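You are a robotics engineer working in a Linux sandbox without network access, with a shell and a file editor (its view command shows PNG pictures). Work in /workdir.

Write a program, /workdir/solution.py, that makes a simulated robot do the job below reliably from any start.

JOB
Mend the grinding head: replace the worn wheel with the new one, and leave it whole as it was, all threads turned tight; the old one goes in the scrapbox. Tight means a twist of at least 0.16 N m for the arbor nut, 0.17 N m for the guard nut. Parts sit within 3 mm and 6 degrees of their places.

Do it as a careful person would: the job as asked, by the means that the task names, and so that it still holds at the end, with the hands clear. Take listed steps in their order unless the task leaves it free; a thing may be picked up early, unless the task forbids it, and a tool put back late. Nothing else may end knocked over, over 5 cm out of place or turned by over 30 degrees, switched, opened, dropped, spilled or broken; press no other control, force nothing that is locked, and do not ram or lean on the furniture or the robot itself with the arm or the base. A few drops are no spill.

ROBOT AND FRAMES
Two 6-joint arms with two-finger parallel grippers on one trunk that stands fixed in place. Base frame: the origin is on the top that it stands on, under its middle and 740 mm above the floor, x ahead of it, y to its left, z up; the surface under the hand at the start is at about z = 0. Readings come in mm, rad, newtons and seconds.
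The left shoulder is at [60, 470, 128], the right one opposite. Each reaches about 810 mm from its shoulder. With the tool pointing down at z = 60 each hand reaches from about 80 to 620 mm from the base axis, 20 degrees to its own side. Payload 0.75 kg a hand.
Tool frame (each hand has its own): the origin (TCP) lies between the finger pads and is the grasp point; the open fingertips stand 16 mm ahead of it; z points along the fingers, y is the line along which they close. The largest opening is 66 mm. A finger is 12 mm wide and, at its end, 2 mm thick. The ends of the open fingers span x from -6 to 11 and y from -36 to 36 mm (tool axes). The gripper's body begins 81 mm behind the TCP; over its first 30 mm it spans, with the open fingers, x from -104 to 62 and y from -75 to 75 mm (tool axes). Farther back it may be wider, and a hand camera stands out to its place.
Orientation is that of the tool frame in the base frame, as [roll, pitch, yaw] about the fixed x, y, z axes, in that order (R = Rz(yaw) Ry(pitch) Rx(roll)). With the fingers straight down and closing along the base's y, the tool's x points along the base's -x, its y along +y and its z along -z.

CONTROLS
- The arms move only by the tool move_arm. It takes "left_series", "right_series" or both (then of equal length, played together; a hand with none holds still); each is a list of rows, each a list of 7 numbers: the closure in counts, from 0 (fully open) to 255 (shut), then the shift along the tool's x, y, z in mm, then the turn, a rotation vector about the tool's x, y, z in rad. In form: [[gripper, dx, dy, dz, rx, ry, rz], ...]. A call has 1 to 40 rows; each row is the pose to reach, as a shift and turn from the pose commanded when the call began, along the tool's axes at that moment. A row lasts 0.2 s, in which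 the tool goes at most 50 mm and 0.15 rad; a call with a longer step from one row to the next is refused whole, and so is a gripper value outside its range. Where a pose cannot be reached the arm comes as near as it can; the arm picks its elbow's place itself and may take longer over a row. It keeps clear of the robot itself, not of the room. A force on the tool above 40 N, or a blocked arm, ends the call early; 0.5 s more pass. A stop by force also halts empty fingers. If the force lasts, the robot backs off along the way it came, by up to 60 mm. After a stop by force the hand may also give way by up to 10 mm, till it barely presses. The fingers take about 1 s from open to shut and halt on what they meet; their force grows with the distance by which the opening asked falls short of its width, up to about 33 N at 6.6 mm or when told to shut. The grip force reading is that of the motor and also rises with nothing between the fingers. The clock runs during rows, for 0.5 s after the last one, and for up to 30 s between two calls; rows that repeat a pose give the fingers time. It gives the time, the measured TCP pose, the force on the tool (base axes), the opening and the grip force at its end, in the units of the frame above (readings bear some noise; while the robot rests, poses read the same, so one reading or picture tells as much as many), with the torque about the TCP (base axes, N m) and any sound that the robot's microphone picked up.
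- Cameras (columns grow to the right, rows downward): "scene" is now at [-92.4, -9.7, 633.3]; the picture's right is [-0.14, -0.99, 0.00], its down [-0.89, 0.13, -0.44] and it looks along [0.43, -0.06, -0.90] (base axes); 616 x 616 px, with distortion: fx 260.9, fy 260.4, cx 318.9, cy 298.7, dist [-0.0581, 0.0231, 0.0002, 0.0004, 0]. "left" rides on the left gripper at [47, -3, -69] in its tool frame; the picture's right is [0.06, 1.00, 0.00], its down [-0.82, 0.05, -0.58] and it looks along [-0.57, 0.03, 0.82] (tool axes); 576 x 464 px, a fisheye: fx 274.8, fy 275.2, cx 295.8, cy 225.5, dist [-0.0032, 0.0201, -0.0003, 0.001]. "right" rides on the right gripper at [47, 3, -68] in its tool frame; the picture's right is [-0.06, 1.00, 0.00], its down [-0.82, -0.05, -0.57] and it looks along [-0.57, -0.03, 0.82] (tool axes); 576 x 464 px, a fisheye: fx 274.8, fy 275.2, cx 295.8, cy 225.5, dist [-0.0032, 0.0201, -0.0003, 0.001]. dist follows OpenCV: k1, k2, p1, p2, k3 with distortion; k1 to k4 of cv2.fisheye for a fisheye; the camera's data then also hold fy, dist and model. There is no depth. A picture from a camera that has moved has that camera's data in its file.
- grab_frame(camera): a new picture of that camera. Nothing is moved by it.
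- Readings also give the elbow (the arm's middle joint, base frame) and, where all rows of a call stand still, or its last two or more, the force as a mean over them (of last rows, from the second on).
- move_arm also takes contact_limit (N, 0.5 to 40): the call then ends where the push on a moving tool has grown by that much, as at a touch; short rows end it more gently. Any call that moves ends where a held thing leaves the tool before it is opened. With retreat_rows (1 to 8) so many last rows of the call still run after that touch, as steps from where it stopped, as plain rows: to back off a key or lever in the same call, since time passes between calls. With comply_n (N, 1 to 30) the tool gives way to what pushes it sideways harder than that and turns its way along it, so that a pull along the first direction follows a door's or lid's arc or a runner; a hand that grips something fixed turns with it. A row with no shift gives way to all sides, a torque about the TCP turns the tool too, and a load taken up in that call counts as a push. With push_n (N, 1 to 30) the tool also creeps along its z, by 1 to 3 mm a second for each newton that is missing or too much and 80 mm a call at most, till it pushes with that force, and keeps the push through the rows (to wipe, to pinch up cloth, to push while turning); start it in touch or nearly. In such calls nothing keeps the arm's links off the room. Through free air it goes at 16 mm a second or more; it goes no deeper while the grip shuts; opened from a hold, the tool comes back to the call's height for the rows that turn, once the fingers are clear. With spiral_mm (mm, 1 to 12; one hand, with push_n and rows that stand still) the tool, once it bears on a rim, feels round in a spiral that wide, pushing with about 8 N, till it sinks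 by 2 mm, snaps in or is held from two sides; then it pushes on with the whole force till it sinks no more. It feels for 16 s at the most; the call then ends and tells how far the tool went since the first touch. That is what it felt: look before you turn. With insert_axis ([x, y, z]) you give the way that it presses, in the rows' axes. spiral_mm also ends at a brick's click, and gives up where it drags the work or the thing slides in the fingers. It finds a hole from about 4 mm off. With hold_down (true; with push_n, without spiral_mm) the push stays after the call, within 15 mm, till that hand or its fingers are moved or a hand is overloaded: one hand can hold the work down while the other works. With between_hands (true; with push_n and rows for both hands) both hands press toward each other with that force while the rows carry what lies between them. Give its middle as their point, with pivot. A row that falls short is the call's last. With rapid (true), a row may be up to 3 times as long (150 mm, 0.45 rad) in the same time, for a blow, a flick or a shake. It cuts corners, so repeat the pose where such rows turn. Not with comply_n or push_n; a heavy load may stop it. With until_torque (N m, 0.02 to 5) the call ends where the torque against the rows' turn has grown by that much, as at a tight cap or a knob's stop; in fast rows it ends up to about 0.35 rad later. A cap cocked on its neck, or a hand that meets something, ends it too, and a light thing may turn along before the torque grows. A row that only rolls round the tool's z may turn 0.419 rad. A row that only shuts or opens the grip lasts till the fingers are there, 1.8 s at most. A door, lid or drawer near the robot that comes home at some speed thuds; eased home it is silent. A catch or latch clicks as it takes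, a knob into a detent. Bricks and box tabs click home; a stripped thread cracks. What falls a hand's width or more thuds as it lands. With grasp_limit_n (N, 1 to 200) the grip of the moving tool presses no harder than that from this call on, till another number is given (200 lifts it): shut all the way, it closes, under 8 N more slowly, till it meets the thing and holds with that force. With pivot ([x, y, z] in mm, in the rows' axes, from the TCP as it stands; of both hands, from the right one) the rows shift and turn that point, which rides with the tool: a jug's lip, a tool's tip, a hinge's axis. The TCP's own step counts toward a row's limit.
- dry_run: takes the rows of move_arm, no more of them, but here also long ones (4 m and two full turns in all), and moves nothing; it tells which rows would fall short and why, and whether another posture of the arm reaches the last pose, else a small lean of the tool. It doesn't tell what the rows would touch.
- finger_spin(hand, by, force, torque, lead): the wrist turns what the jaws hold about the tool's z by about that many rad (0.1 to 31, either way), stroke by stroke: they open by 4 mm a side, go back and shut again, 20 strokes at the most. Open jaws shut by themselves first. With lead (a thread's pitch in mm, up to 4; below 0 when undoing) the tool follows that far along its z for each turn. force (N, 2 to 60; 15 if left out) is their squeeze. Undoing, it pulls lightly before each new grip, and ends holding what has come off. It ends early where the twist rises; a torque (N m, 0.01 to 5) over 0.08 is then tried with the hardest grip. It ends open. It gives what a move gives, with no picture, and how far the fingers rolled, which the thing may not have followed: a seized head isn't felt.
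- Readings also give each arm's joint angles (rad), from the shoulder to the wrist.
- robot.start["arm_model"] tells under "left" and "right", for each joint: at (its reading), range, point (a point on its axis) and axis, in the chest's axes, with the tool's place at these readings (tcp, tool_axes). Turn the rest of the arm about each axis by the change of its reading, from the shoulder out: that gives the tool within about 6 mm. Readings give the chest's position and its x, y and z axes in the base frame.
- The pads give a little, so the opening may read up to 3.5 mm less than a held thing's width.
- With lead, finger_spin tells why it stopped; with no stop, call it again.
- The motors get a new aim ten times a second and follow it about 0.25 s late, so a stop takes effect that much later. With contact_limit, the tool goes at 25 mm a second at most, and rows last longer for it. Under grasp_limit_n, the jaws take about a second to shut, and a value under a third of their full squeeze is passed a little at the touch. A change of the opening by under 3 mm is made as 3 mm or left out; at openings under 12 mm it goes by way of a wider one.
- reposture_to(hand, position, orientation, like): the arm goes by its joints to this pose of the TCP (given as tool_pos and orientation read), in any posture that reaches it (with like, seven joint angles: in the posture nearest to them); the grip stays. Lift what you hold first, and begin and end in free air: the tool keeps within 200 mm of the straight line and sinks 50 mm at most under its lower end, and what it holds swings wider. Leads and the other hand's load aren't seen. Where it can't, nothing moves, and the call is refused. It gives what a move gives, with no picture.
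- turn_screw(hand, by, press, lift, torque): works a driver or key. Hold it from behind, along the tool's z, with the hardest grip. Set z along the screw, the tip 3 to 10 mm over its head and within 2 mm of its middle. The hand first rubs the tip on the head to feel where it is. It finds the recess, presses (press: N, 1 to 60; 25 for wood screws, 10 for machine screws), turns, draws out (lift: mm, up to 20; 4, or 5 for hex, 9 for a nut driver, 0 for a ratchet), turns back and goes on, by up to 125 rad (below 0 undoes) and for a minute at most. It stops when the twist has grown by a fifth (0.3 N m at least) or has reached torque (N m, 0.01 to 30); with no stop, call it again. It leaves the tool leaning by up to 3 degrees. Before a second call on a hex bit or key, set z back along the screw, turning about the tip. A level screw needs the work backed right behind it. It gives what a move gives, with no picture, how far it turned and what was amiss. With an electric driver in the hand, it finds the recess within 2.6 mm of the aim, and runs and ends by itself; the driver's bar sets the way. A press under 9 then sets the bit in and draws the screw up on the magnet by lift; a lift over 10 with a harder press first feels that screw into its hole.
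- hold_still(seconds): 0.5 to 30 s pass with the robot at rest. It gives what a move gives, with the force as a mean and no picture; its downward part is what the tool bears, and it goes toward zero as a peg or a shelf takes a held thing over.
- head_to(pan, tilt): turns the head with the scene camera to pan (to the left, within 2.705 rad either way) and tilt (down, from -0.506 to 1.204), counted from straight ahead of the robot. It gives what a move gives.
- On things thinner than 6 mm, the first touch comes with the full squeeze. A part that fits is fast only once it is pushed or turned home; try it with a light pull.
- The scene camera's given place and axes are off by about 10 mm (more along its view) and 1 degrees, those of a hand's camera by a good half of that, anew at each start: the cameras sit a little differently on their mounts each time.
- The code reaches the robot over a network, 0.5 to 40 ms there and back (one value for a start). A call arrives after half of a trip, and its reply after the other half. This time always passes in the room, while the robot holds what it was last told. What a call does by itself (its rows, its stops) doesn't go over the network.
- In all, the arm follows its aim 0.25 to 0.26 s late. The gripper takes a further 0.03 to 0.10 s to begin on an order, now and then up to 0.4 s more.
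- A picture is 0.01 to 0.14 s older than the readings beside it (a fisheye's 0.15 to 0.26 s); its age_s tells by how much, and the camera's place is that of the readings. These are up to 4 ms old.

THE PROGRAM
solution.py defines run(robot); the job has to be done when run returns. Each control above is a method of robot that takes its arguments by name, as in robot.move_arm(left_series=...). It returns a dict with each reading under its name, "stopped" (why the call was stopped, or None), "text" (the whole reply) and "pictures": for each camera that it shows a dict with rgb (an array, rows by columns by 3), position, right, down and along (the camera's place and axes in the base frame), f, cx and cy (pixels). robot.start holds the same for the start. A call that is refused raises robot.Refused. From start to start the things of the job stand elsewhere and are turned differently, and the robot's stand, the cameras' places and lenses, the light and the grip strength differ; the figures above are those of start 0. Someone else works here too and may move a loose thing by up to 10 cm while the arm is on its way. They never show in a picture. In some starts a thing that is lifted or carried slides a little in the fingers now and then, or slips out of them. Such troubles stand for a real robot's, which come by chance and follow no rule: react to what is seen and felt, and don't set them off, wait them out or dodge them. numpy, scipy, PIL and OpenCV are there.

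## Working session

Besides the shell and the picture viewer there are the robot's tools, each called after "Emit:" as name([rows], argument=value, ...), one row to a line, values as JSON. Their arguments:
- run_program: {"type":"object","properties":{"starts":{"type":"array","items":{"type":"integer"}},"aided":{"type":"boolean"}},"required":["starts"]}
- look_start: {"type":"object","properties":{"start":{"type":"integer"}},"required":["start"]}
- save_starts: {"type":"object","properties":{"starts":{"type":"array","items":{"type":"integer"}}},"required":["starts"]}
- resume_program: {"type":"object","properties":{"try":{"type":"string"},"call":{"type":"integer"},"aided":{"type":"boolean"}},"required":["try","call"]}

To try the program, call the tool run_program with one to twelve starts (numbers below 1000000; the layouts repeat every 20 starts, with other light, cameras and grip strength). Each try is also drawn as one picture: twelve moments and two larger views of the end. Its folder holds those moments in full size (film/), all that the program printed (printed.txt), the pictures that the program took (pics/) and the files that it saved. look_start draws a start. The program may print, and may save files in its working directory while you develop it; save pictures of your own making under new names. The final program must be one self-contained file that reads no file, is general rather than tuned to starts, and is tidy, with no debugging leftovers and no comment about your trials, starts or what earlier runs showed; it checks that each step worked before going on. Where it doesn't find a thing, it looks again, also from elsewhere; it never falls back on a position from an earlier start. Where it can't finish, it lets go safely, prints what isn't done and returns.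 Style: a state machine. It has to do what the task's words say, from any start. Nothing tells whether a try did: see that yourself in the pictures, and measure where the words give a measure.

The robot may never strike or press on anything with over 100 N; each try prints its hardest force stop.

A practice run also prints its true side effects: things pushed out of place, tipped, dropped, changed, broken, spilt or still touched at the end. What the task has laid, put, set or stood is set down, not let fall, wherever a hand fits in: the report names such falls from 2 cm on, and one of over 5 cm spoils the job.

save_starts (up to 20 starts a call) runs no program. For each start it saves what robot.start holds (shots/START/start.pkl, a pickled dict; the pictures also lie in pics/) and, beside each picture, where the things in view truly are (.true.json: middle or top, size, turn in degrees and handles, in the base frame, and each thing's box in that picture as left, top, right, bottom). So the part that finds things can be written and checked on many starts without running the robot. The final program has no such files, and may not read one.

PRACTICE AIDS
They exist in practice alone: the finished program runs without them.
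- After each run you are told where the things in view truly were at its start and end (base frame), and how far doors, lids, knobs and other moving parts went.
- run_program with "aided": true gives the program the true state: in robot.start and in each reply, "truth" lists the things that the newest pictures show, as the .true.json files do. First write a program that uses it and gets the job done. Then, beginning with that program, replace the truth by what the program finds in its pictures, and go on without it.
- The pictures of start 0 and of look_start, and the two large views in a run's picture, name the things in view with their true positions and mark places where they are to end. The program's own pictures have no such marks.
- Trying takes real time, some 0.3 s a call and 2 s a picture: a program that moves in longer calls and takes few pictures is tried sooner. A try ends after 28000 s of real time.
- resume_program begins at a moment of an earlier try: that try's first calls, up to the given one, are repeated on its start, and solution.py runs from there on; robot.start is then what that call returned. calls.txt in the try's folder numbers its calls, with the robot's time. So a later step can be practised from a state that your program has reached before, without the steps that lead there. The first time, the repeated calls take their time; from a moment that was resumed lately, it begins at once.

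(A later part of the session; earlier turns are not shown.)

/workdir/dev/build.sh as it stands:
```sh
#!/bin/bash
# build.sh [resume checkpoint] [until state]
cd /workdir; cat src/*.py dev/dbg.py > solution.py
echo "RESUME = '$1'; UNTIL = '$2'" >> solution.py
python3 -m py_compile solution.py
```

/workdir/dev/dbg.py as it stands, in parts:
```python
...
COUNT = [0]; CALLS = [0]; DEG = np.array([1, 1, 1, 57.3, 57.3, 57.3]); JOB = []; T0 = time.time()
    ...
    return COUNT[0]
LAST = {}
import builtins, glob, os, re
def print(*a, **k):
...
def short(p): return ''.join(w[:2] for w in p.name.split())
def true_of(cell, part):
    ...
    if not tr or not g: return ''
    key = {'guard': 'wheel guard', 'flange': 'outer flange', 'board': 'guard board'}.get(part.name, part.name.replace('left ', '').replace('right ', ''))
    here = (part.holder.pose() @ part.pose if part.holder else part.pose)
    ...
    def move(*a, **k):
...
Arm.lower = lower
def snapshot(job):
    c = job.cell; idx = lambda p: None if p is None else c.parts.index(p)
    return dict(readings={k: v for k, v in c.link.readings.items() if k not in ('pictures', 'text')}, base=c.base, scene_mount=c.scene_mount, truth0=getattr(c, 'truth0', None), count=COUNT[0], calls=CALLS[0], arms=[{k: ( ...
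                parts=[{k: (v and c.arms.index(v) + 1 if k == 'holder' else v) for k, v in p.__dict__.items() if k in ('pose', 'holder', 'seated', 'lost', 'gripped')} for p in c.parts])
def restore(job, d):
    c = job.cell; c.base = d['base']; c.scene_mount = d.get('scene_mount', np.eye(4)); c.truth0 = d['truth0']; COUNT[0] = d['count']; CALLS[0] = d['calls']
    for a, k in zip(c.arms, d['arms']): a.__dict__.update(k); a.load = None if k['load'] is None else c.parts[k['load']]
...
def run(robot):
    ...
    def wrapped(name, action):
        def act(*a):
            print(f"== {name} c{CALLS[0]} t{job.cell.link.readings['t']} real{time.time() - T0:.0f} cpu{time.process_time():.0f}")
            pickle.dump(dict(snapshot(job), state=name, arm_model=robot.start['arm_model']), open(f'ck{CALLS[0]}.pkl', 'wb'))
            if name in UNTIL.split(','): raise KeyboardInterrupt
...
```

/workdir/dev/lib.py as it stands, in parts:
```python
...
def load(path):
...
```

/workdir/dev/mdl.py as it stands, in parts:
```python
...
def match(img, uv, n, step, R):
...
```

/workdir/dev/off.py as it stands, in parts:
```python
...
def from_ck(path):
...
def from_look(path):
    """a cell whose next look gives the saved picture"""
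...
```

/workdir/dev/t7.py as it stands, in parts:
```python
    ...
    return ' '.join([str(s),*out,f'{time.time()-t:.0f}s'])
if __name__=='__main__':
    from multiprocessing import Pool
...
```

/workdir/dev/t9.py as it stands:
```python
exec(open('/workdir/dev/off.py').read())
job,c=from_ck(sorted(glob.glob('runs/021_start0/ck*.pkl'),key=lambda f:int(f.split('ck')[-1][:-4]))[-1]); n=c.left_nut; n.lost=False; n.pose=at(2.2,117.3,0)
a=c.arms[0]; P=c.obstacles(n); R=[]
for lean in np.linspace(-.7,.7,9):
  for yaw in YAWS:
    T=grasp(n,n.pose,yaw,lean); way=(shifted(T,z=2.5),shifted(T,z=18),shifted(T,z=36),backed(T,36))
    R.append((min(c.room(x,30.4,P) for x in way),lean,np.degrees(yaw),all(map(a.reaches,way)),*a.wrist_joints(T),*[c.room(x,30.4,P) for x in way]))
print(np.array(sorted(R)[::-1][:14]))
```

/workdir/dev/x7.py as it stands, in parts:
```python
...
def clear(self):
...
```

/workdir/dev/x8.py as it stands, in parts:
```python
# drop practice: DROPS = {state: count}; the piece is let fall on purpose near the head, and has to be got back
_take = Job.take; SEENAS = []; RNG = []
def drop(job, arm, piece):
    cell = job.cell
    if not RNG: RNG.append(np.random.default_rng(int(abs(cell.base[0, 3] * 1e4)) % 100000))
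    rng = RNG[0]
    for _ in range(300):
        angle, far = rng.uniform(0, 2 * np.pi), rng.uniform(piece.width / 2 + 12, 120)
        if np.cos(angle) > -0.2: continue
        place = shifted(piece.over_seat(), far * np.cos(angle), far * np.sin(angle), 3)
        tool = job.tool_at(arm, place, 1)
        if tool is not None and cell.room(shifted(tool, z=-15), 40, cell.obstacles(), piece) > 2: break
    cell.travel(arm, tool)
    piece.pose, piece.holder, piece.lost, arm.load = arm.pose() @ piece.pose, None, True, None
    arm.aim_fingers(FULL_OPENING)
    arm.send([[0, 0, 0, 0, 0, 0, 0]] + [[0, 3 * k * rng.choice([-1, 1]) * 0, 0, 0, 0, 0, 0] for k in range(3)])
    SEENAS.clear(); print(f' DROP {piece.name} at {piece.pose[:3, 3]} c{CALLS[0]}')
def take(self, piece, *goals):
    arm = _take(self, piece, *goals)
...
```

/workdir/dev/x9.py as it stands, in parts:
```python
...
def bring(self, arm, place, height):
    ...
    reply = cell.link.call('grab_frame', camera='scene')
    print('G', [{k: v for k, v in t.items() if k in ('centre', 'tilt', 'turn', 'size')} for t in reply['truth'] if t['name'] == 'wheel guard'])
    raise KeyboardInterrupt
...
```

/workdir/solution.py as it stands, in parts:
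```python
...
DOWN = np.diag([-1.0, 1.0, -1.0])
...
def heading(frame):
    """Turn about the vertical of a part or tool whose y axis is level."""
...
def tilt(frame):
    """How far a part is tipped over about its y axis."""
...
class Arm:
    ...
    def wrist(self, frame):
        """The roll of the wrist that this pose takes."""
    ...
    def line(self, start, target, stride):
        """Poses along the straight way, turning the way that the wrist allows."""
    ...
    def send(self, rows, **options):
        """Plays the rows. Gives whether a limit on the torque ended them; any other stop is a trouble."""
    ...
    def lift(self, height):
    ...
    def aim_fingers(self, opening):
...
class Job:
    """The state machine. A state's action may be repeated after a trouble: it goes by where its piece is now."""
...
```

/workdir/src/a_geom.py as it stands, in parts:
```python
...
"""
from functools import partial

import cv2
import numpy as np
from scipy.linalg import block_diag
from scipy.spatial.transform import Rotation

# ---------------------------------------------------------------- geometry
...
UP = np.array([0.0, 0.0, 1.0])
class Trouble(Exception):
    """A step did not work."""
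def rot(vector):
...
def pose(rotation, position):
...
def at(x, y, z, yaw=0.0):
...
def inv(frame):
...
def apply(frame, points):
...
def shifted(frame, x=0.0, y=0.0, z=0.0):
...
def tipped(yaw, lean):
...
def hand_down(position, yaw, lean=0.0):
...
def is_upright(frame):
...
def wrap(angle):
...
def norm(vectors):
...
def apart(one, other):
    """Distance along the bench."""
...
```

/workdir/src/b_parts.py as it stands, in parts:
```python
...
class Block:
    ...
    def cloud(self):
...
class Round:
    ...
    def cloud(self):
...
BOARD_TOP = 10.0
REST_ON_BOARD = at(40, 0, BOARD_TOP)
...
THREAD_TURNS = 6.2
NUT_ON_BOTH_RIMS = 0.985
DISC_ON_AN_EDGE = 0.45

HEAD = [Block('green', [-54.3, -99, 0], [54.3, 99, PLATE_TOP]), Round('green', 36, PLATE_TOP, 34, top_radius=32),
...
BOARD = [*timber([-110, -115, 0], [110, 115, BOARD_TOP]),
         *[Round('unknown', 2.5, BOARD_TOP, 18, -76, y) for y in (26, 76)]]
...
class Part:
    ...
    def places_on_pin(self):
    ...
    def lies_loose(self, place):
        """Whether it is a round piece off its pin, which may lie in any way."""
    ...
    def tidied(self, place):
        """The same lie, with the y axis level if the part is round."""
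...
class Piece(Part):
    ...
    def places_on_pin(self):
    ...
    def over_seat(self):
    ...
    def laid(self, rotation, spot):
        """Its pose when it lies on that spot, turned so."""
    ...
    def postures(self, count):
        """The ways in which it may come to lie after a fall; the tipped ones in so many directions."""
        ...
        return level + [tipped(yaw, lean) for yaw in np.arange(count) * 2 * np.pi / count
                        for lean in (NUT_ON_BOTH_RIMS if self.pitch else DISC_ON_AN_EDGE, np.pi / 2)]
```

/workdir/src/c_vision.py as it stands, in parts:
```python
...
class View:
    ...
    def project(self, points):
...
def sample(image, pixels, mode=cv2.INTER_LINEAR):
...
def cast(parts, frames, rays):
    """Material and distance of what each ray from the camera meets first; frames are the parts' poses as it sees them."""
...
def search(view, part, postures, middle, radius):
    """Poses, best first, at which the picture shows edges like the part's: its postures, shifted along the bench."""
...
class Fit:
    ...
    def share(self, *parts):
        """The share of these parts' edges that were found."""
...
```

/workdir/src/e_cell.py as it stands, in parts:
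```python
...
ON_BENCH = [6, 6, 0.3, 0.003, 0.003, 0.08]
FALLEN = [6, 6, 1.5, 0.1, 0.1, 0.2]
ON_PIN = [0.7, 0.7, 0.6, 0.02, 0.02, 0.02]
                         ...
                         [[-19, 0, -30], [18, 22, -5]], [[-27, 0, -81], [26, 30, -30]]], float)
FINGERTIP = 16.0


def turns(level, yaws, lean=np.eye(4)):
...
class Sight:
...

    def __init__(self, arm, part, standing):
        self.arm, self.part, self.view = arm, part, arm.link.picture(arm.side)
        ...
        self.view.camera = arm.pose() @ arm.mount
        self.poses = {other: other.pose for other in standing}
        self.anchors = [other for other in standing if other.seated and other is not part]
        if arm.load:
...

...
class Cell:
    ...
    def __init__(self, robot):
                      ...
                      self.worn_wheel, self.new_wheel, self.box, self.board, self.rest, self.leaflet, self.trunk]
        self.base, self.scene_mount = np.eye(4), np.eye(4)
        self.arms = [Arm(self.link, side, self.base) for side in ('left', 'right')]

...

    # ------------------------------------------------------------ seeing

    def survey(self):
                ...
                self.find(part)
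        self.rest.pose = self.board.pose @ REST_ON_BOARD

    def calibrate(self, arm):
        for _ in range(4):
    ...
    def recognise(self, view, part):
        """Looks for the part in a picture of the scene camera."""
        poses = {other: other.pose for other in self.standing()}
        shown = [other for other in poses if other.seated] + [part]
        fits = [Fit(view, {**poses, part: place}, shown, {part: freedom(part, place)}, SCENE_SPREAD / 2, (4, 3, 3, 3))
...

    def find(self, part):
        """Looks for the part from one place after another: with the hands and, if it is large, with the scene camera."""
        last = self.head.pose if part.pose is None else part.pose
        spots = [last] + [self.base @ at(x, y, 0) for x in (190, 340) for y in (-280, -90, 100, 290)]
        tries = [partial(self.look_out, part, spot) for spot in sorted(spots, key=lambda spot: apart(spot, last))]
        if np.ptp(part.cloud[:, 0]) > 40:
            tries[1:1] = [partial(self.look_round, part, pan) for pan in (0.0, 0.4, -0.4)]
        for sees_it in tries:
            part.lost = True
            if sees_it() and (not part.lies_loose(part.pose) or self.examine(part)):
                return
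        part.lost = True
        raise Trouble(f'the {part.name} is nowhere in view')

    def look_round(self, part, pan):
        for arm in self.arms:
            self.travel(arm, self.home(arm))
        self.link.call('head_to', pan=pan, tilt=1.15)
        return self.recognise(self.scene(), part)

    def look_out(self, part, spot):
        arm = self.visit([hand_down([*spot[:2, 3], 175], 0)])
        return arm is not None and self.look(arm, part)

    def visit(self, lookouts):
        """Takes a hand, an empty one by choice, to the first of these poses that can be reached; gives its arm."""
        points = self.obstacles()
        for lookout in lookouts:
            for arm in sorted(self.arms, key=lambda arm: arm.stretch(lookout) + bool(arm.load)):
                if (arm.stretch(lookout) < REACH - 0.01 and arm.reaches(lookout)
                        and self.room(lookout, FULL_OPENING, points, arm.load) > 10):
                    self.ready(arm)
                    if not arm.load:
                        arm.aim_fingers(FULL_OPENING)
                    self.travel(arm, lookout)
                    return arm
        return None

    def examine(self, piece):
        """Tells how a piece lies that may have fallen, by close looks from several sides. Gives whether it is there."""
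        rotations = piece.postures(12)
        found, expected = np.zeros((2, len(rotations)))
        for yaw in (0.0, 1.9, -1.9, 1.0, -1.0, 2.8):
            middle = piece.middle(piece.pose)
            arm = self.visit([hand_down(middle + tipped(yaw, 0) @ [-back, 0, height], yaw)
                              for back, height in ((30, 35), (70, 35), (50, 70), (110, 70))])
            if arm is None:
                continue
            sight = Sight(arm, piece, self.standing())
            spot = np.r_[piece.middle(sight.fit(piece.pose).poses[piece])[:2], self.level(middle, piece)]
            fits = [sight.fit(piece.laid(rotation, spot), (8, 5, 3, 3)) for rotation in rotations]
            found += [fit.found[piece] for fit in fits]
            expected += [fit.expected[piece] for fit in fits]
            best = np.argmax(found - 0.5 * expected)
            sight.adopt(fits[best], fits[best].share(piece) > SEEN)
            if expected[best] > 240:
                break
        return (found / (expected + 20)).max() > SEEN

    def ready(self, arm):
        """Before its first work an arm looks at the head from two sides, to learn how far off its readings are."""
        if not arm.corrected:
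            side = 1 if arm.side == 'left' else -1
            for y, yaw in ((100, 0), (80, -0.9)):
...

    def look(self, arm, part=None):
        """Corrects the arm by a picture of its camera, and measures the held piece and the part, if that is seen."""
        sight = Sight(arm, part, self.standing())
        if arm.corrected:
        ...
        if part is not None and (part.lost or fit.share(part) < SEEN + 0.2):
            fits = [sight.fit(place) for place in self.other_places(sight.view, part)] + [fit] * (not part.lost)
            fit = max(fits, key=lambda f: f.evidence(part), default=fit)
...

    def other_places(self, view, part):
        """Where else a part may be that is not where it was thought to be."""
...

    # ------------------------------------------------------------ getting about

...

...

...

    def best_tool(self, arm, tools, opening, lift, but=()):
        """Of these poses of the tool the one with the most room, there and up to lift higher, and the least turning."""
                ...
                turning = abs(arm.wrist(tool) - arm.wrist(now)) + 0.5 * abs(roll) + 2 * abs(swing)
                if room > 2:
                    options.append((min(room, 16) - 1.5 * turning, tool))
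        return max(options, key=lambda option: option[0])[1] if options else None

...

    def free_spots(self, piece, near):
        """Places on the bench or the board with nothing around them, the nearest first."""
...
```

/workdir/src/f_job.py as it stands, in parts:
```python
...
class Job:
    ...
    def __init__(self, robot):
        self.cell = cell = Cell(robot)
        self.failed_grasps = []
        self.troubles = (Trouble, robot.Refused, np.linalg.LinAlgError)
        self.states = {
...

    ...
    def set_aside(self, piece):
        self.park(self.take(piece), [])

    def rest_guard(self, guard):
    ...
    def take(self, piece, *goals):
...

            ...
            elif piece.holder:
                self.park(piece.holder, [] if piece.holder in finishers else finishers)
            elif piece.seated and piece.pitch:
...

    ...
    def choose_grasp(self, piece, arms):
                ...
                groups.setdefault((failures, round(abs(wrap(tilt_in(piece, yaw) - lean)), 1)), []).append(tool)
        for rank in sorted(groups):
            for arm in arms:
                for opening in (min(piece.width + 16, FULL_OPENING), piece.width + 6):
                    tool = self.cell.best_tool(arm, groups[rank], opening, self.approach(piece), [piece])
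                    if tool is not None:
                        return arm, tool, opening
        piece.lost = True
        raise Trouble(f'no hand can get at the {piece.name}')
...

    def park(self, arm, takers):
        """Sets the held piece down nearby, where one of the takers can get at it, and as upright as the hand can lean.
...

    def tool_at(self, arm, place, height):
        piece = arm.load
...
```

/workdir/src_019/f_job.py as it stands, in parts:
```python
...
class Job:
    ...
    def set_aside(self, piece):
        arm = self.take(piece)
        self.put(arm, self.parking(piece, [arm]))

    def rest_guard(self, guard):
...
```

View /workdir/view/a.jpg

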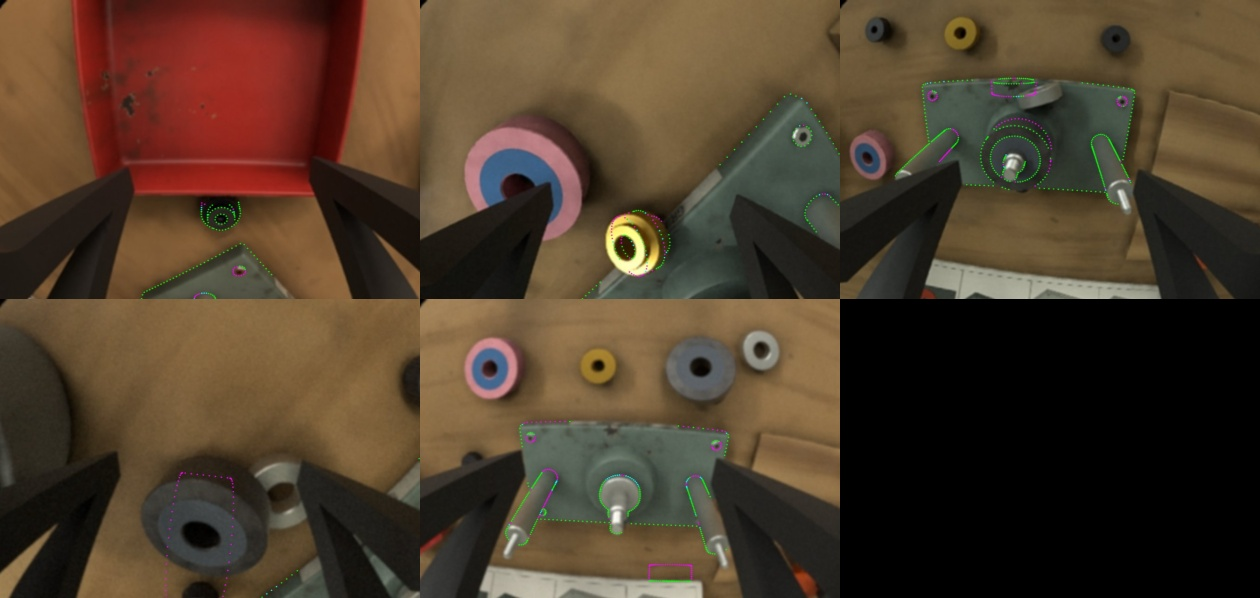

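```bash
cd /workdir; cp -r src src_024; python3 - <<'E'
import re
def sub(path, old, new):
    s = open(path).read(); assert s.count(old) == 1, (path, old[:60], s.count(old)); open(path, 'w').write(s.replace(old, new))
def between(path, a, b, new):
    s = open(path).read(); i = s.index(a); j = s.index(b, i) if b else len(s); open(path, 'w').write(s[:i] + new + s[j:])

sub('src/a_geom.py', "from scipy.linalg import block_diag\n", "from scipy.linalg import block_diag\nfrom scipy.spatial import cKDTree\n")
sub('src/a_geom.py', "from functools import partial\n\n", "")

between('src/e_cell.py', "    def free_spots(", None, '''    def free_spots(self, piece):
        """Places for the piece on the bench or the board, each with the space that it would leave around it."""
        spots = apply(self.base, np.mgrid[80:420:15, -330:400:15, :1].reshape(3, -1).T)
        edge = (np.abs(apply(inv(self.board.pose), spots)) - BOARD[0].high)[:, :2].max(1)
        spots[:, 2] = BOARD_TOP * (edge < 0)
        pegs = apply(self.board.pose, self.board.cloud[self.board.cloud[:, 2] > BOARD_TOP + 1])
        nearest = cKDTree(np.vstack([self.obstacles(piece, self.board), pegs])[:, :2]).query(spots[:, :2])[0]
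        spaces = np.minimum(np.abs(edge) + 5, nearest) - piece.width / 2
        return list(zip(spots[spaces > 10], spaces[spaces > 10]))
''')
sub('src/e_cell.py', "def best_tool(self, arm, tools, opening, lift, but=()):", "def best_tool(self, arm, tools, opening, lift, but=(), least_room=2):")
sub('src/e_cell.py', "                if room > 2:\n", "                if room > least_room:\n")

between('src/f_job.py', "    def park(self", "    def tool_at(", '''    def park(self, arm, taker):
        """Sets the held piece down where the taker can get at it, and as upright as the hand can lean.

        One that would only fall back on its head is set down upside down.
        """
        cell, held, height, wheel = self.cell, tilt_held(arm.load), arm.load.top + 20, self.cell.new_wheel
        lean = np.clip(-held, -MOST_LEAN, MOST_LEAN)
        if abs(held + lean) > 1.95:
            lean = np.clip(wrap(np.pi - held), -MOST_LEAN, MOST_LEAN)
        for _ in range(3):
            place, before = self.parking_place(arm, taker, tipped(0, held + lean), height), wheel.pose
            self.bring(arm, place, height)
            if not cell.look(arm, None if wheel.holder or wheel.seated else wheel) or apart(before, wheel.pose) < 10:
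                break
        self.failed_places.append(place)
        self.put(arm, place)
        self.failed_places.clear()

    def parking_place(self, arm, taker, rotation, height):
        """A near place with space around it. The strip that both arms reach is kept for handing over."""
        cell, piece, now = self.cell, arm.load, arm.pose()

        def stretch(arm, spot):
            return arm.stretch(hand_down(spot + (piece.grip + height) * UP, 0))

        def cost(spot, space):
            shared = 1.05 - max(stretch(other, spot) for other in cell.arms)
            return (norm(spot[:2] - now[:2, 3]) + 10 * max(0, 25 - space) + 4000 * max(0, stretch(arm, spot) - 0.95)
                    + 2000 * max(0, shared) * (taker is arm))

        for spot, _ in sorted(cell.free_spots(piece), key=lambda free: cost(*free)):
            place, tools = piece.laid(rotation, spot), [grasp(piece, at(*spot), yaw) for yaw in YAWS[::2]]
            if (stretch(taker, spot) < EASY_REACH - 0.01 and all(apart(place, other) > 50 for other in self.failed_places)
                    and cell.best_tool(taker, tools, FULL_OPENING, height, least_room=9) is not None
                    and self.tool_at(arm, place, height) is not None):
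                return place
        self.failed_places.clear()
        raise Trouble(f'there is no free place for the {piece.name}')

''')
sub('src/f_job.py', "        self.failed_grasps = []\n", "        self.failed_grasps, self.failed_places = [], []\n")
sub('src/f_job.py', "        self.park(self.take(piece), [])\n", "        arm = self.take(piece)\n        self.park(arm, arm)\n")
sub('src/f_job.py', "self.park(piece.holder, [] if piece.holder in finishers else finishers)", "self.park(piece.holder, piece.holder if piece.holder in finishers else finishers[0])")
sub('src/f_job.py', '''        for rank in sorted(groups):
            for arm in arms:
                for opening in (min(piece.width + 16, FULL_OPENING), piece.width + 6):
                    tool = self.cell.best_tool(arm, groups[rank], opening, self.approach(piece), [piece])
                    if tool is not None:
                        return arm, tool, opening
''', '''        openings = (min(piece.width + 16, FULL_OPENING), piece.width + 6)
        for least_room, rank, arm, opening in product((2, -2, -6), sorted(groups), arms, openings):
            tool = self.cell.best_tool(arm, groups[rank], opening, self.approach(piece), [piece], least_room)
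            if tool is not None:
                return arm, tool, opening
''')
sub('src/a_geom.py', '"""\nimport cv2', '"""\nfrom itertools import product\n\nimport cv2')
E
cat > dev/t22.py <<'E'
exec(open('/workdir/dev/off.py').read())
# parking simulation over layouts and new wheel positions
import json
job, c = from_ck('runs/024_start17/ck453.pkl')
L, R = c.arms
def fake(arm, piece, where):
    T = grasp(piece, where, 0.3); arm.pose = lambda: T; piece.pose = inv(T) @ where; piece.holder = arm; arm.load = piece; piece.seated = False
def lay(arm, piece, place):
    piece.pose = place; piece.holder = None; arm.load = None
rng = np.random.default_rng(0)
for k in range(14):
    w = [(133,-8),(132,61),(162,-31),(145,-85),(90,-19),(110,20),(120,-45)][k % 7]
    c.new_wheel.pose = at(w[0] - 255, w[1] - 65, 0); c.box.pose = at(219 - 255, -191 - 65, 0, 0.5) if k < 7 else at(150 - 255, -170 - 65, 0, 0.2)
    for p in (c.left_nut, c.right_nut, c.arbor_nut, c.flange, c.worn_wheel): p.pose = p.seat; p.seated = True; p.holder = None
    out = []; t = time.time()
    for p, a, tk in ((c.left_nut, L, L), (c.right_nut, R, R), (c.arbor_nut, L, L), (c.flange, L, L), (c.worn_wheel, L, R)):
        fake(a, p, p.over_seat())
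        try: place = job.parking_place(a, tk, np.eye(3), p.top + 20)
        except Trouble as e: out.append('NONE'); lay(a, p, at(500, 500, 0)); continue
        lay(a, p, place); out.append(str((place[:2, 3] + [255, 65]).round().astype(int)))
    print(w, *out, [round(a.stretch(hand_down(place[:3, 3] + 59 * UP, 0)), 3) for a in c.arms], f'{time.time() - t:.1f}s')
E
python3 dev/t22.py
```

```text
(133, -8) [161 156] [ 309 -101] [355  79] [252 245] [145  81] [np.float64(0.69), np.float64(0.948)] 4.0s
(132, 61) [161 156] [ 309 -101] [355  79] [252 245] [144 -24] [np.float64(0.853), np.float64(0.782)] 3.6s
(162, -31) [161 156] [ 309 -101] [355  79] [252 245] [145  66] [np.float64(0.713), np.float64(0.925)] 3.4s
(145, -85) [161 156] [ 309 -101] [355  79] [252 245] [145  66] [np.float64(0.713), np.float64(0.925)] 3.6s
(90, -19) [161 156] [ 309 -101] [355  79] [252 245] [145  66] [np.float64(0.713), np.float64(0.925)] 3.1s
(110, 20) [161 156] [ 309 -101] [355  79] [252 245] [144 -54] [np.float64(0.9), np.float64(0.736)] 3.1s
(120, -45) [161 156] [ 309 -101] [355  79] [252 245] [145  66] [np.float64(0.713), np.float64(0.925)] 3.1s
(133, -8) [161 156] [ 279 -115] [355  79] [252 245] [145  81] [np.float64(0.69), np.float64(0.948)] 3.5s
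(132, 61) [161 156] [ 279 -115] [355  79] [252 245] [144 -24] [np.float64(0.853), np.float64(0.782)] 3.6s
(162, -31) [161 156] [ 279 -115] [355  79] [252 245] [145  66] [np.float64(0.713), np.float64(0.925)] 3.7s
(145, -85) [161 156] [ 279 -115] [355  79] [252 245] [145  66] [np.float64(0.713), np.float64(0.925)] 3.8s
(90, -19) [161 156] [ 279 -115] [355  79] [252 245] [145  66] [np.float64(0.713), np.float64(0.925)] 3.7s
(110, 20) [161 156] [ 279 -115] [355  79] [252 245] [144 -54] [np.float64(0.9), np.float64(0.736)] 3.8s
(120, -45) [161 156] [ 279 -115] [355  79] [252 245] [145  66] [np.float64(0.713), np.float64(0.925)] 3.8s
```

```bash
cd /workdir; cat > dev/ed.py <<'E'
def sub(path, old, new):
    path = '/workdir/src/' + path
    s = open(path).read(); assert s.count(old) == 1, (path, old[:60], s.count(old)); open(path, 'w').write(s.replace(old, new))
def between(path, a, b, new):
    path = '/workdir/src/' + path
    s = open(path).read(); i = s.index(a); j = s.index(b, i) if b else len(s); open(path, 'w').write(s[:i] + new + s[j:])
E
python3 - <<'E'
exec(open('dev/ed.py').read())
between('e_cell.py', "    def find(self, part):", "    def visit(", '''    def find(self, part):
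        """Looks for the part with a hand: where it last was, where the scene has changed, then all over the bench."""
        last = self.head.pose if part.pose is None else part.pose
        for spot, radius in self.search_areas(part, last):
            part.pose, part.lost = spot, True
            arm = self.visit([hand_down(np.r_[spot[:2, 3], 175] - back * tipped(yaw, 0)[:, 0], yaw)
                              for back in (0, 60, 120) for yaw in SIDES])
            if arm and self.look(arm, part, radius) and (not part.lies_loose(part.pose) or self.examine(part)):
                return
        part.pose, part.lost = last, True
        raise Trouble(f'the {part.name} is nowhere in view')

    def search_areas(self, part, last):
        def by_distance(spots):
            return sorted(spots, key=lambda spot: apart(spot, last))

        yield last, 250
        part.lost = True
        if self.first_scene:
            yield from ((spot, 30 + np.ptp(part.cloud[:, 0]) / 2) for spot in by_distance(self.changes())[:5])
        yield from ((spot, 250) for spot in by_distance(self.base @ at(x, y, 0) for x in (130, 340) for y in (-280, -90, 100, 290)))

    def changes(self):
        """Spots where the scene camera shows a change since the survey that the known parts do not explain."""
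        for arm in self.arms:
            self.travel(arm, self.home(arm))
        view, grid = self.scene(), apply(self.base, np.moveaxis(np.mgrid[-60:480:3, -420:450:3, 10:11][..., 0], 0, -1))
        local = apply(inv(view.camera), grid)
        shades, depths = [], []
        for image, poses in (self.first_scene, (view.image, self.poses())):
            frames = [inv(view.camera) @ place for place in poses.values()]
            shades.append(np.log(sample(image, view.project(local)) + 8))
            depths.append(np.minimum(cast(poses, frames, (local / norm(local)[..., None]).reshape(-1, 3))[1], 2000))
        explained = cv2.dilate(np.uint8(np.abs(depths[1] - depths[0]) > 3).reshape(grid.shape[:2]), np.ones((5, 5)))
        _, _, sizes, middles = cv2.connectedComponentsWithStats(np.uint8((norm(shades[1] - shades[0]) > 0.3) & (explained == 0)))
        return [at(*grid[int(row), int(column), :2], 0) for column, row in middles[1:][sizes[1:, cv2.CC_STAT_AREA] > 12]]

''')
sub('e_cell.py', "        self.rest.pose = self.board.pose @ REST_ON_BOARD\n", "        self.rest.pose = self.board.pose @ REST_ON_BOARD\n        self.first_scene = view.image, self.poses()\n")
sub('e_cell.py', "        self.base, self.scene_mount = np.eye(4), np.eye(4)\n", "        self.base, self.scene_mount, self.first_scene = np.eye(4), np.eye(4), None\n")
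sub('e_cell.py', "    # ------------------------------------------------------------ seeing\n", "    def poses(self):\n        return {part: part.pose for part in self.standing()}\n\n    # ------------------------------------------------------------ seeing\n")
sub('e_cell.py', "        poses = {other: other.pose for other in self.standing()}\n        shown", "        poses = self.poses()\n        shown")
sub('e_cell.py', "FINGERTIP = 16.0\n", "FINGERTIP = 16.0\nSIDES = (0.0, 1.9, -1.9, 1.0, -1.0, 2.8)\n")
sub('e_cell.py', "for yaw in (0.0, 1.9, -1.9, 1.0, -1.0, 2.8):", "for yaw in SIDES:")
sub('e_cell.py', "def look(self, arm, part=None):", "def look(self, arm, part=None, radius=140):")
sub('e_cell.py', "self.other_places(sight.view, part)]", "self.other_places(sight.view, part, radius)]")
between('e_cell.py', "    def other_places(", "    # ------------------------------------------------------------ getting", '''    def other_places(self, view, part, radius):
        """Where else a part may be that is not where it was thought to be."""
        if part.lost:
            return part.places_on_pin() + self.guesses(view, part, part.pose[:3, 3], radius)[:12]
        if part.seated:
            return part.places_on_pin()
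        around = [shifted(part.pose, *rot([0, 0, turn])[:2, 0] * 12) for turn in np.arange(6) * np.pi / 3]
        return around + (self.guesses(view, part, part.pose[:3, 3], radius)[:5] if is_upright(part.pose) else [])

''')
sub('e_cell.py', "    def __init__(self, arm, part, standing):", "    def __init__(self, arm, part, poses):")
sub('e_cell.py', "        self.poses = {other: other.pose for other in standing}\n        self.anchors = [other for other in standing if", "        self.poses, self.anchors = poses, [other for other in poses if")
s = open('src/e_cell.py').read().replace("Sight(arm, part, self.standing())", "Sight(arm, part, self.poses())").replace("Sight(arm, piece, self.standing())", "Sight(arm, piece, self.poses())"); open('src/e_cell.py', 'w').write(s)
E
grep -n "standing()" src/*.py dev/t9.py dev/t12.py | cut -c1-150
cat > dev/t23.py <<'E'
# offline evaluation of examine on logged sequences
exec(open('/workdir/dev/off.py').read())
import re, os
from multiprocessing import Pool
KEY = {'flange': 'outer flange'}
def cases():
    for d in sorted(glob.glob('/workdir/runs/02[4-9]*') + glob.glob('/workdir/runs/03*')):
        if not os.path.exists(d + '/log.txt'): continue
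        looks = []; seen = {}
        for l in open(d + '/log.txt').read().replace(' \n      ', ' | ').split('\n'):
            m = re.match(r'  look(\d+) c\d+ [LR]\[ *(\S+) +(\S+) +(\S+?) *\]', l)
            if m: looks.append((int(m.group(1)), float(m.group(4))))
            m = re.match(r' Examined (\w+) \[ *(\S+) +(\S+) ', l)
            if m:
                i = len(looks) - 1
                while looks[i][1] < 170 and i > 0: i -= 1
                k = (round(float(m.group(2)) / 20), round(float(m.group(3)) / 20)); seen[k] = seen.get(k, 0) + 1
                if seen[k] == 1 and i < len(looks) - 1: yield d, [n for n, _ in looks[i:]], m.group(1)
def one(case):
    d, ns, was = case
    d0, c, arm, part = from_look(f'{d}/v{ns[0]:03d}.pkl')
    if part is None or part.name not in d0['poses']: return None
    part.pose = part.tidied(part.pose); part.lost = False
    rest = list(ns[1:]); truth = []; used = []
    def visit(lookouts):
        if not rest: return None
        dd, cc, a, _ = from_look(f'{d}/v{rest.pop(0):03d}.pkl'); truth.append(dd); return a
    c.visit = visit; t = time.time()
    ok = c.examine(part)
    dd = truth[-1]; g = [t_ for t_ in dd['truth0'] if t_['name'] == 'wheel guard'][0]
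    mid = apply(part.pose, (part.cloud.min(0) + part.cloud.max(0)) / 2)
    key = KEY.get(part.name, part.name.replace('left ', '').replace('right ', ''))
    cs = [(np.array(t_['centre']) - [*g['centre'][:2], 0] - mid, t_.get('tilt')) for x in truth for t_ in x['truth'] if t_['name'] == key and 'centre' in t_]
    e, tl = min(cs, key=lambda x: norm(x[0])) if cs else (np.full(3, 999.), None)
    est = np.degrees(np.arccos(np.clip(part.pose[2, 2], -1, 1)))
    if tl is not None and not part.pitch: tl = min(tl, 180 - tl); est = min(est, 180 - est)
    return dict(run=d[-11:], n=ns[0], name=part.name, ok=ok, was=was, real=norm(e) < 25, e=e.round(1), tl=tl, est=round(est), views=len(truth), t=time.time() - t, share=getattr(c, 'share', 0))
if __name__ == '__main__':
    R = [r for r in Pool(2).map(one, list(cases())) if r]
    real = [r for r in R if r['real']]
    bad = [r for r in real if not r['ok'] or abs(r['tl'] - r['est']) > 12 or norm(r['e']) > 4]
    for r in bad + [r for r in R if not r['real'] and r['ok']]: print(r['run'], r['n'], r['name'], 'real' if r['real'] else 'FALSE', r['ok'], r['was'], r['e'], r['tl'], r['est'], r['views'], round(r['share'], 2))
    print(len(real), 'real', len(bad), 'bad;', len(R) - len(real), 'false', 'time', np.mean([r['t'] for r in R]).round(1))
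    print('real shares', np.sort([r['share'] for r in real])[:12], 'false', np.sort([r['share'] for r in R if not r['real']])[-8:])
E
sed -i 's/^        return (found \/ (expected + 20)).max() > SEEN/        self.share = (found \/ (expected + 20)).max()\n&/' src/e_cell.py; time python3 dev/t23.py
```

```text
src/e_cell.py:114:        return {part: part.pose for part in self.standing()}
src/e_cell.py:179:        parts = [part for part in self.standing() if part is not but and (part.seated or part in (self.board, self.box))]
src/e_cell.py:188:        others = [other for other in self.standing() if other is not part]
src/e_cell.py:329:        return np.vstack([apply(part.pose, part.cloud) for part in self.standing() if part not in but])
dev/t12.py:7:s=Sight(arm,part,c.standing()); t=time.time(); print(d['tool'][:3,3])
024_start14 106 worn wheel real False True [-10.7 -10.    1.4] 90 87 2 0.2
024_start17 85 worn wheel real False False [-11.9   4.3  -5. ] 15 26 3 0.35
024_start17 85 worn wheel real False False [-11.9   4.3  -5. ] 15 26 6 0.2
024_start17 85 worn wheel real False False [-11.9   4.3  -5. ] 15 26 6 0.2
024_start19 71 flange real False False [10.  19.  -0.9] 90 89 3 0.32
024_start19 85 flange real False False [  9.3 -19.7  -0.4] 90 86 4 0.27
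024_start19 151 flange real False False [ 9.1  2.4 -0.3] 90 89 4 0.37
024_start19 171 flange real False False [ 0.2 -0.9 -0.9] 90 89 3 0.34
/024_start2 34 arbor nut real False False [-1.6 -0.   7.2] 140 0 3 0.38
024_start13 39 arbor nut FALSE True True [999. 999. 999.] None 180 2 0.71
024_start13 161 flange FALSE True True [-99.7 181.6  -6.2] 0 21 6 0.45
024_start14 55 arbor nut FALSE True True [999. 999. 999.] None 180 2 0.65
024_start16 13 right guard nut FALSE True True [999. 999. 999.] None 180 3 0.82
024_start19 14 right guard nut FALSE True True [999. 999. 999.] None 180 3 0.59
/024_start8 33 arbor nut FALSE True True [999. 999. 999.] None 180 2 0.75
/024_start8 81 worn wheel FALSE True True [999. 999. 999.] None 0 2 0.79
/024_start8 95 new wheel FALSE True True [999. 999. 999.] None 0 2 0.87
35 real 9 bad; 67 false time 7.0
real shares [0.2  0.2  0.2  0.27 0.32 0.34 0.35 0.37 0.38 0.53 0.62 0.63] false [0.45 0.59 0.65 0.71 0.75 0.79 0.82 0.87]
real	6m0.163s
user	11m47.564s
sys	0m0.756s
```

```bash
cd /workdir; python3 - <<'E'
import cv2, numpy as np
ims=[]
for s,n in ((19,172),(19,173),(19,174),(14,107),(14,108),(17,86)):
    ims.append(cv2.resize(cv2.imread(f'runs/024_start{s}/v{n:03d}.jpg')[40:640,200:960],(405,320),interpolation=cv2.INTER_AREA))
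cv2.imwrite('view/a.jpg',np.vstack([np.hstack(ims[:3]),np.hstack(ims[3:])]))
E
```

```text
(no output)
```

View /workdir/view/a.jpg

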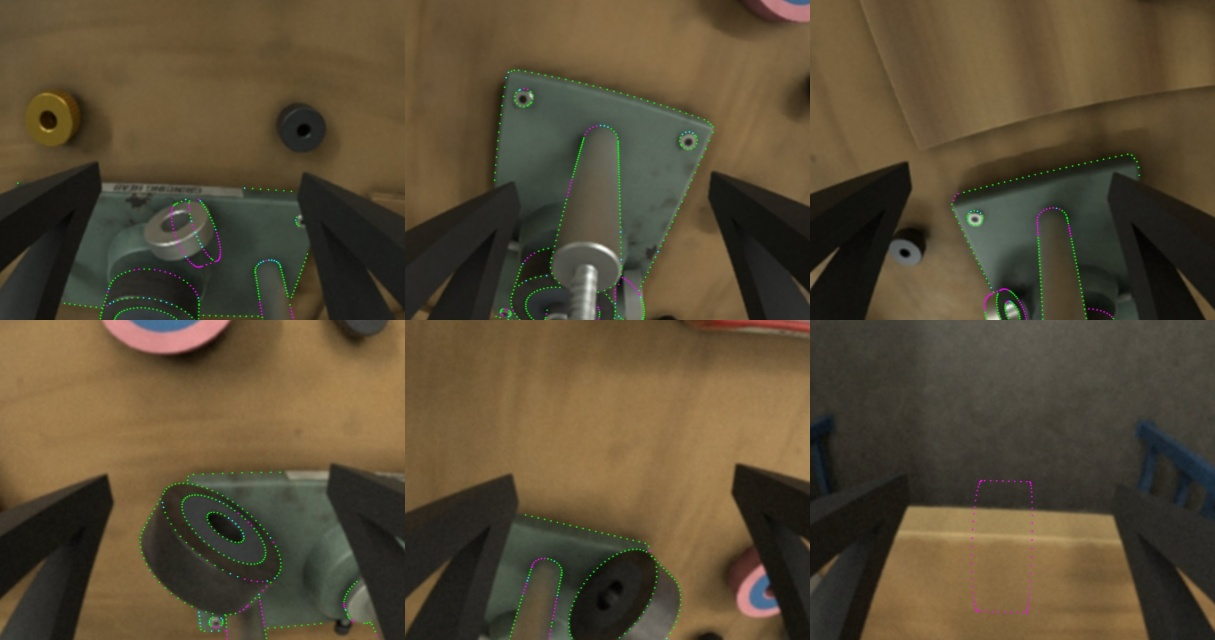

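```bash
cd /workdir; python3 - <<'E'
exec(open('dev/ed.py').read())
between('e_cell.py', "    def examine(self", "    def ready(", '''    def examine(self, piece):
        """Tells how a piece lies that may have fallen, by close looks from several sides. Gives whether it is there."""
        rotations, radius = piece.postures(12), 25
        found, expected = np.zeros((2, len(rotations)))
        for yaw in SIDES:
            middle = piece.middle(piece.pose)
            arm = self.visit([hand_down(middle + tipped(yaw, 0) @ [-back, 0, height], yaw)
                              for back, height in ((30, 35), (70, 35), (50, 70), (110, 70))])
            if arm is None:
                continue
            sight, fits = Sight(arm, piece, self.poses()), []
            for rotation in rotations:
                place = piece.laid(rotation, np.r_[middle[:2], self.level(middle, piece)])
                fits.append(sight.fit(next(iter(search(sight.view, piece, [place], middle, radius)), place), (8, 5, 3, 3)))
            found += [fit.found[piece] for fit in fits]
            expected += [fit.expected[piece] for fit in fits]
            best = np.argmax(found - 0.45 * expected)
            sight.adopt(fits[best], fits[best].share(piece) > SEEN)
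            radius = 8 if fits[best].share(piece) > SURE else radius
            if expected[best] > 240:
                break
        self.share = found[best] / (expected[best] + 20)
        return (found / (expected + 20)).max() > 0.5

''')
sub('e_cell.py', "FALLEN = [6, 6, 1.5, 0.1, 0.1, 0.2]", "FALLEN = [6, 6, 3, 0.12, 0.12, 0.2]")
sub('b_parts.py', "NUT_ON_BOTH_RIMS = 0.985\nDISC_ON_AN_EDGE = 0.45\n", "NUT_TILTS = (0.985, np.pi / 2, 2.45)\nDISC_TILTS = (0.4, 1.1, np.pi / 2)\n")
sub('b_parts.py', "for lean in (NUT_ON_BOTH_RIMS if self.pitch else DISC_ON_AN_EDGE, np.pi / 2)]", "for lean in (NUT_TILTS if self.pitch else DISC_TILTS)]")
s = open('dev/t23.py').read()
s = s.replace("seen[k] == 1 and i", "seen[k] == 1 and (m.group(1) == 'True' or len(seen) < 5 or 'tilt' in l and norm(np.array(re.findall(r'-?[\\d.]+', l.split('true-est')[1])[:3], float)) < 30) and i")
s = s.replace("real=norm(e) < 25", "real=norm(e) < 25 or (not cs and was == 'True')").replace("or abs(r['tl'] - r['est']) > 12 or norm(r['e']) > 4]", "or r['tl'] is not None and (abs(r['tl'] - r['est']) > 12 or norm(r['e']) > 4)]")
s = s.replace("while looks[i][1] < 170 and i > 0: i -= 1", "while looks[i][1] < 170 and i > 0 and i > last: i -= 1\n                fresh = i > last; last = len(looks) - 1").replace("if seen[k] == 1", "if fresh and seen[k] == 1").replace("looks = []; seen = {}", "looks = []; seen = {}; last = -1")
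open('dev/t23.py', 'w').write(s)
E
time python3 dev/t23.py
```

```text
024_start19 85 flange real False False [  9.3 -19.7  -0.4] 90 86 3 0.25
024_start19 171 flange real False False [ 0.4 -0.1 -0.5] 90 89 3 0.44
39 real 2 bad; 18 false time 11.4
real shares [0.25 0.44 0.5  0.57 0.58 0.59 0.61 0.63 0.65 0.66 0.67 0.67] false [0.23 0.24 0.24 0.26 0.26 0.28 0.31 0.36]
real	5m37.235s
user	10m34.949s
sys	0m9.613s
```

```bash
cd /workdir; python3 - <<'E'
exec(open('dev/ed.py').read())
sub('e_cell.py', "        self.share = found[best] / (expected[best] + 20)\n        return (found / (expected + 20)).max() > 0.5", "        return found[best] / (expected[best] + 20) > SEEN")
s = open('dev/dbg.py').read()
s = s.replace("truth0=getattr(c, 'truth0', None), count=", "first=c.first_scene and (c.first_scene[0].astype(np.float16), {idx(p): T for p, T in c.first_scene[1].items()}), truth0=getattr(c, 'truth0', None), count=")
s = s.replace("COUNT[0] = d['count'];", "c.first_scene = d.get('first') and (d['first'][0].astype(np.float32), {c.parts[i]: T for i, T in d['first'][1].items()}); COUNT[0] = d['count'];")
s = s.replace("def snapshot(job):", '''SEENAS = []
_examine = Cell.examine
def examine(self, piece):
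    ok = _examine(self, piece)
    SEENAS.append(round(np.degrees(abs(tilt(piece.pose)))) if ok else '?'); print(f' Examined {ok} {piece.middle(piece.pose)} h{np.degrees(heading(piece.pose)):.0f} t{np.degrees(tilt(piece.pose)):.0f}{true_of(self, piece)}'); return ok
Cell.examine = examine
_choose = Job.choose_grasp
def choose_grasp(self, piece, arms):
    arm, tool, opening = _choose(self, piece, arms)
    print(f'  grasp {arm.side} h{np.degrees(heading(tool)):.0f} lean{np.degrees(tilt(tool[:3, :3] @ DOWN)):.0f} w{arm.wrist(tool):.1f} o{opening} room{self.cell.room(tool, opening, self.cell.obstacles(piece)):.0f}'); return arm, tool, opening
Job.choose_grasp = choose_grasp
_changes = Cell.changes
def changes(self):
    spots = _changes(self); print(' Changes', *[s[:2, 3].round() for s in spots])
    pickle.dump(dict(snapshot(JOB[0]), pic=LAST['pic'], truth=LAST.get('truth'), arm_model=self.link.robot.start['arm_model']), open(f'ch{CALLS[0]}.pkl', 'wb')); return spots
Cell.changes = changes
def snapshot(job):''')
open('dev/dbg.py', 'w').write(s)
open('dev/x8.py', 'w').write('''
# drop practice: pieces are let fall on purpose during a lift or a carry
PLAN = {}; LIFTS = [0]
def rng_of(cell):
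    if 'rng' not in PLAN:
        rng = PLAN['rng'] = np.random.default_rng(int(abs(cell.base[0, 3] * 1e4)) % 100000 + SEED)
        PLAN['left'] = dict.fromkeys(rng.choice(STATES, NDROPS, replace=False), 1)
    return PLAN['rng']
def fall(arm, how):
    piece = arm.load
    piece.pose, piece.holder, piece.lost, arm.load = arm.pose() @ piece.pose, None, True, None
    arm.aim_fingers(piece.width + 8); arm.send([[arm.closure, 0, 0, 0, 0, 0, 0]] * 3)
    SEENAS.clear(); print(f' DROP {piece.name} {how} at {piece.pose[:3, 3]} c{CALLS[0]}'); PLAN['open'] = (piece, CALLS[0])
    raise Trouble(f'let fall ({how})')
def due(job, arm, chance):
    rng = rng_of(job.cell)
    if PLAN['left'].get(STATE[0]) and rng.uniform() < chance:
        PLAN['left'][STATE[0]] -= 1
        return rng
_draw = Job.draw_up
def draw_up(self, arm, height):
    rng = due(self, arm, 1 if arm.load is self.cell.guard else LIFT_SHARE)
    if rng:
        arm.lift(rng.uniform(0.3, 1) * height); fall(arm, 'lift')
    _draw(self, arm, height)
Job.draw_up = draw_up
_bring = Job.bring
def bring(self, arm, place, height):
    rng = due(self, arm, 1)
    if rng:
        way = self.cell.route(arm, shifted(self.tool_at(arm, place, height), z=height))
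        frames = [f for a, b in zip([arm.pose()] + way, way) for f in arm.line(a, b, 22)]
        self.cell.travel(arm, arm.pose()); arm.move(*frames[:int(rng.uniform(0.05, 1.0) * len(frames)) + 1]); fall(arm, 'carry')
    _bring(self, arm, place, height)
Job.bring = bring
_take = Job.take
def take(self, piece, *goals):
    arm = _take(self, piece, *goals)
    if 'open' in PLAN: print(f"GOT {short(piece)} in {CALLS[0] - PLAN.pop('open')[1]} {SEENAS} {true_of(self.cell, piece)[-7:]}")
    return arm
Job.take = take
STATES = ['left guard nut off', 'right guard nut off', 'guard off', 'arbor nut off', 'flange off', 'worn wheel in the scrapbox', 'new wheel on', 'flange on', 'arbor nut on', 'guard on', 'right guard nut on', 'left guard nut on']
SEED = 0; NDROPS = 4; LIFT_SHARE = 0.25
''')
s = open('dev/dbg.py').read()
s = s.replace("        def act(*a):\n", "        def act(*a):\n            STATE[0] = name\n").replace("LAST = {}\n", "LAST = {}; STATE = ['']\n")
open('dev/dbg.py', 'w').write(s)
E
bash dev/build.sh; python3 -c "
import solution"
```

```text
(no output)
```

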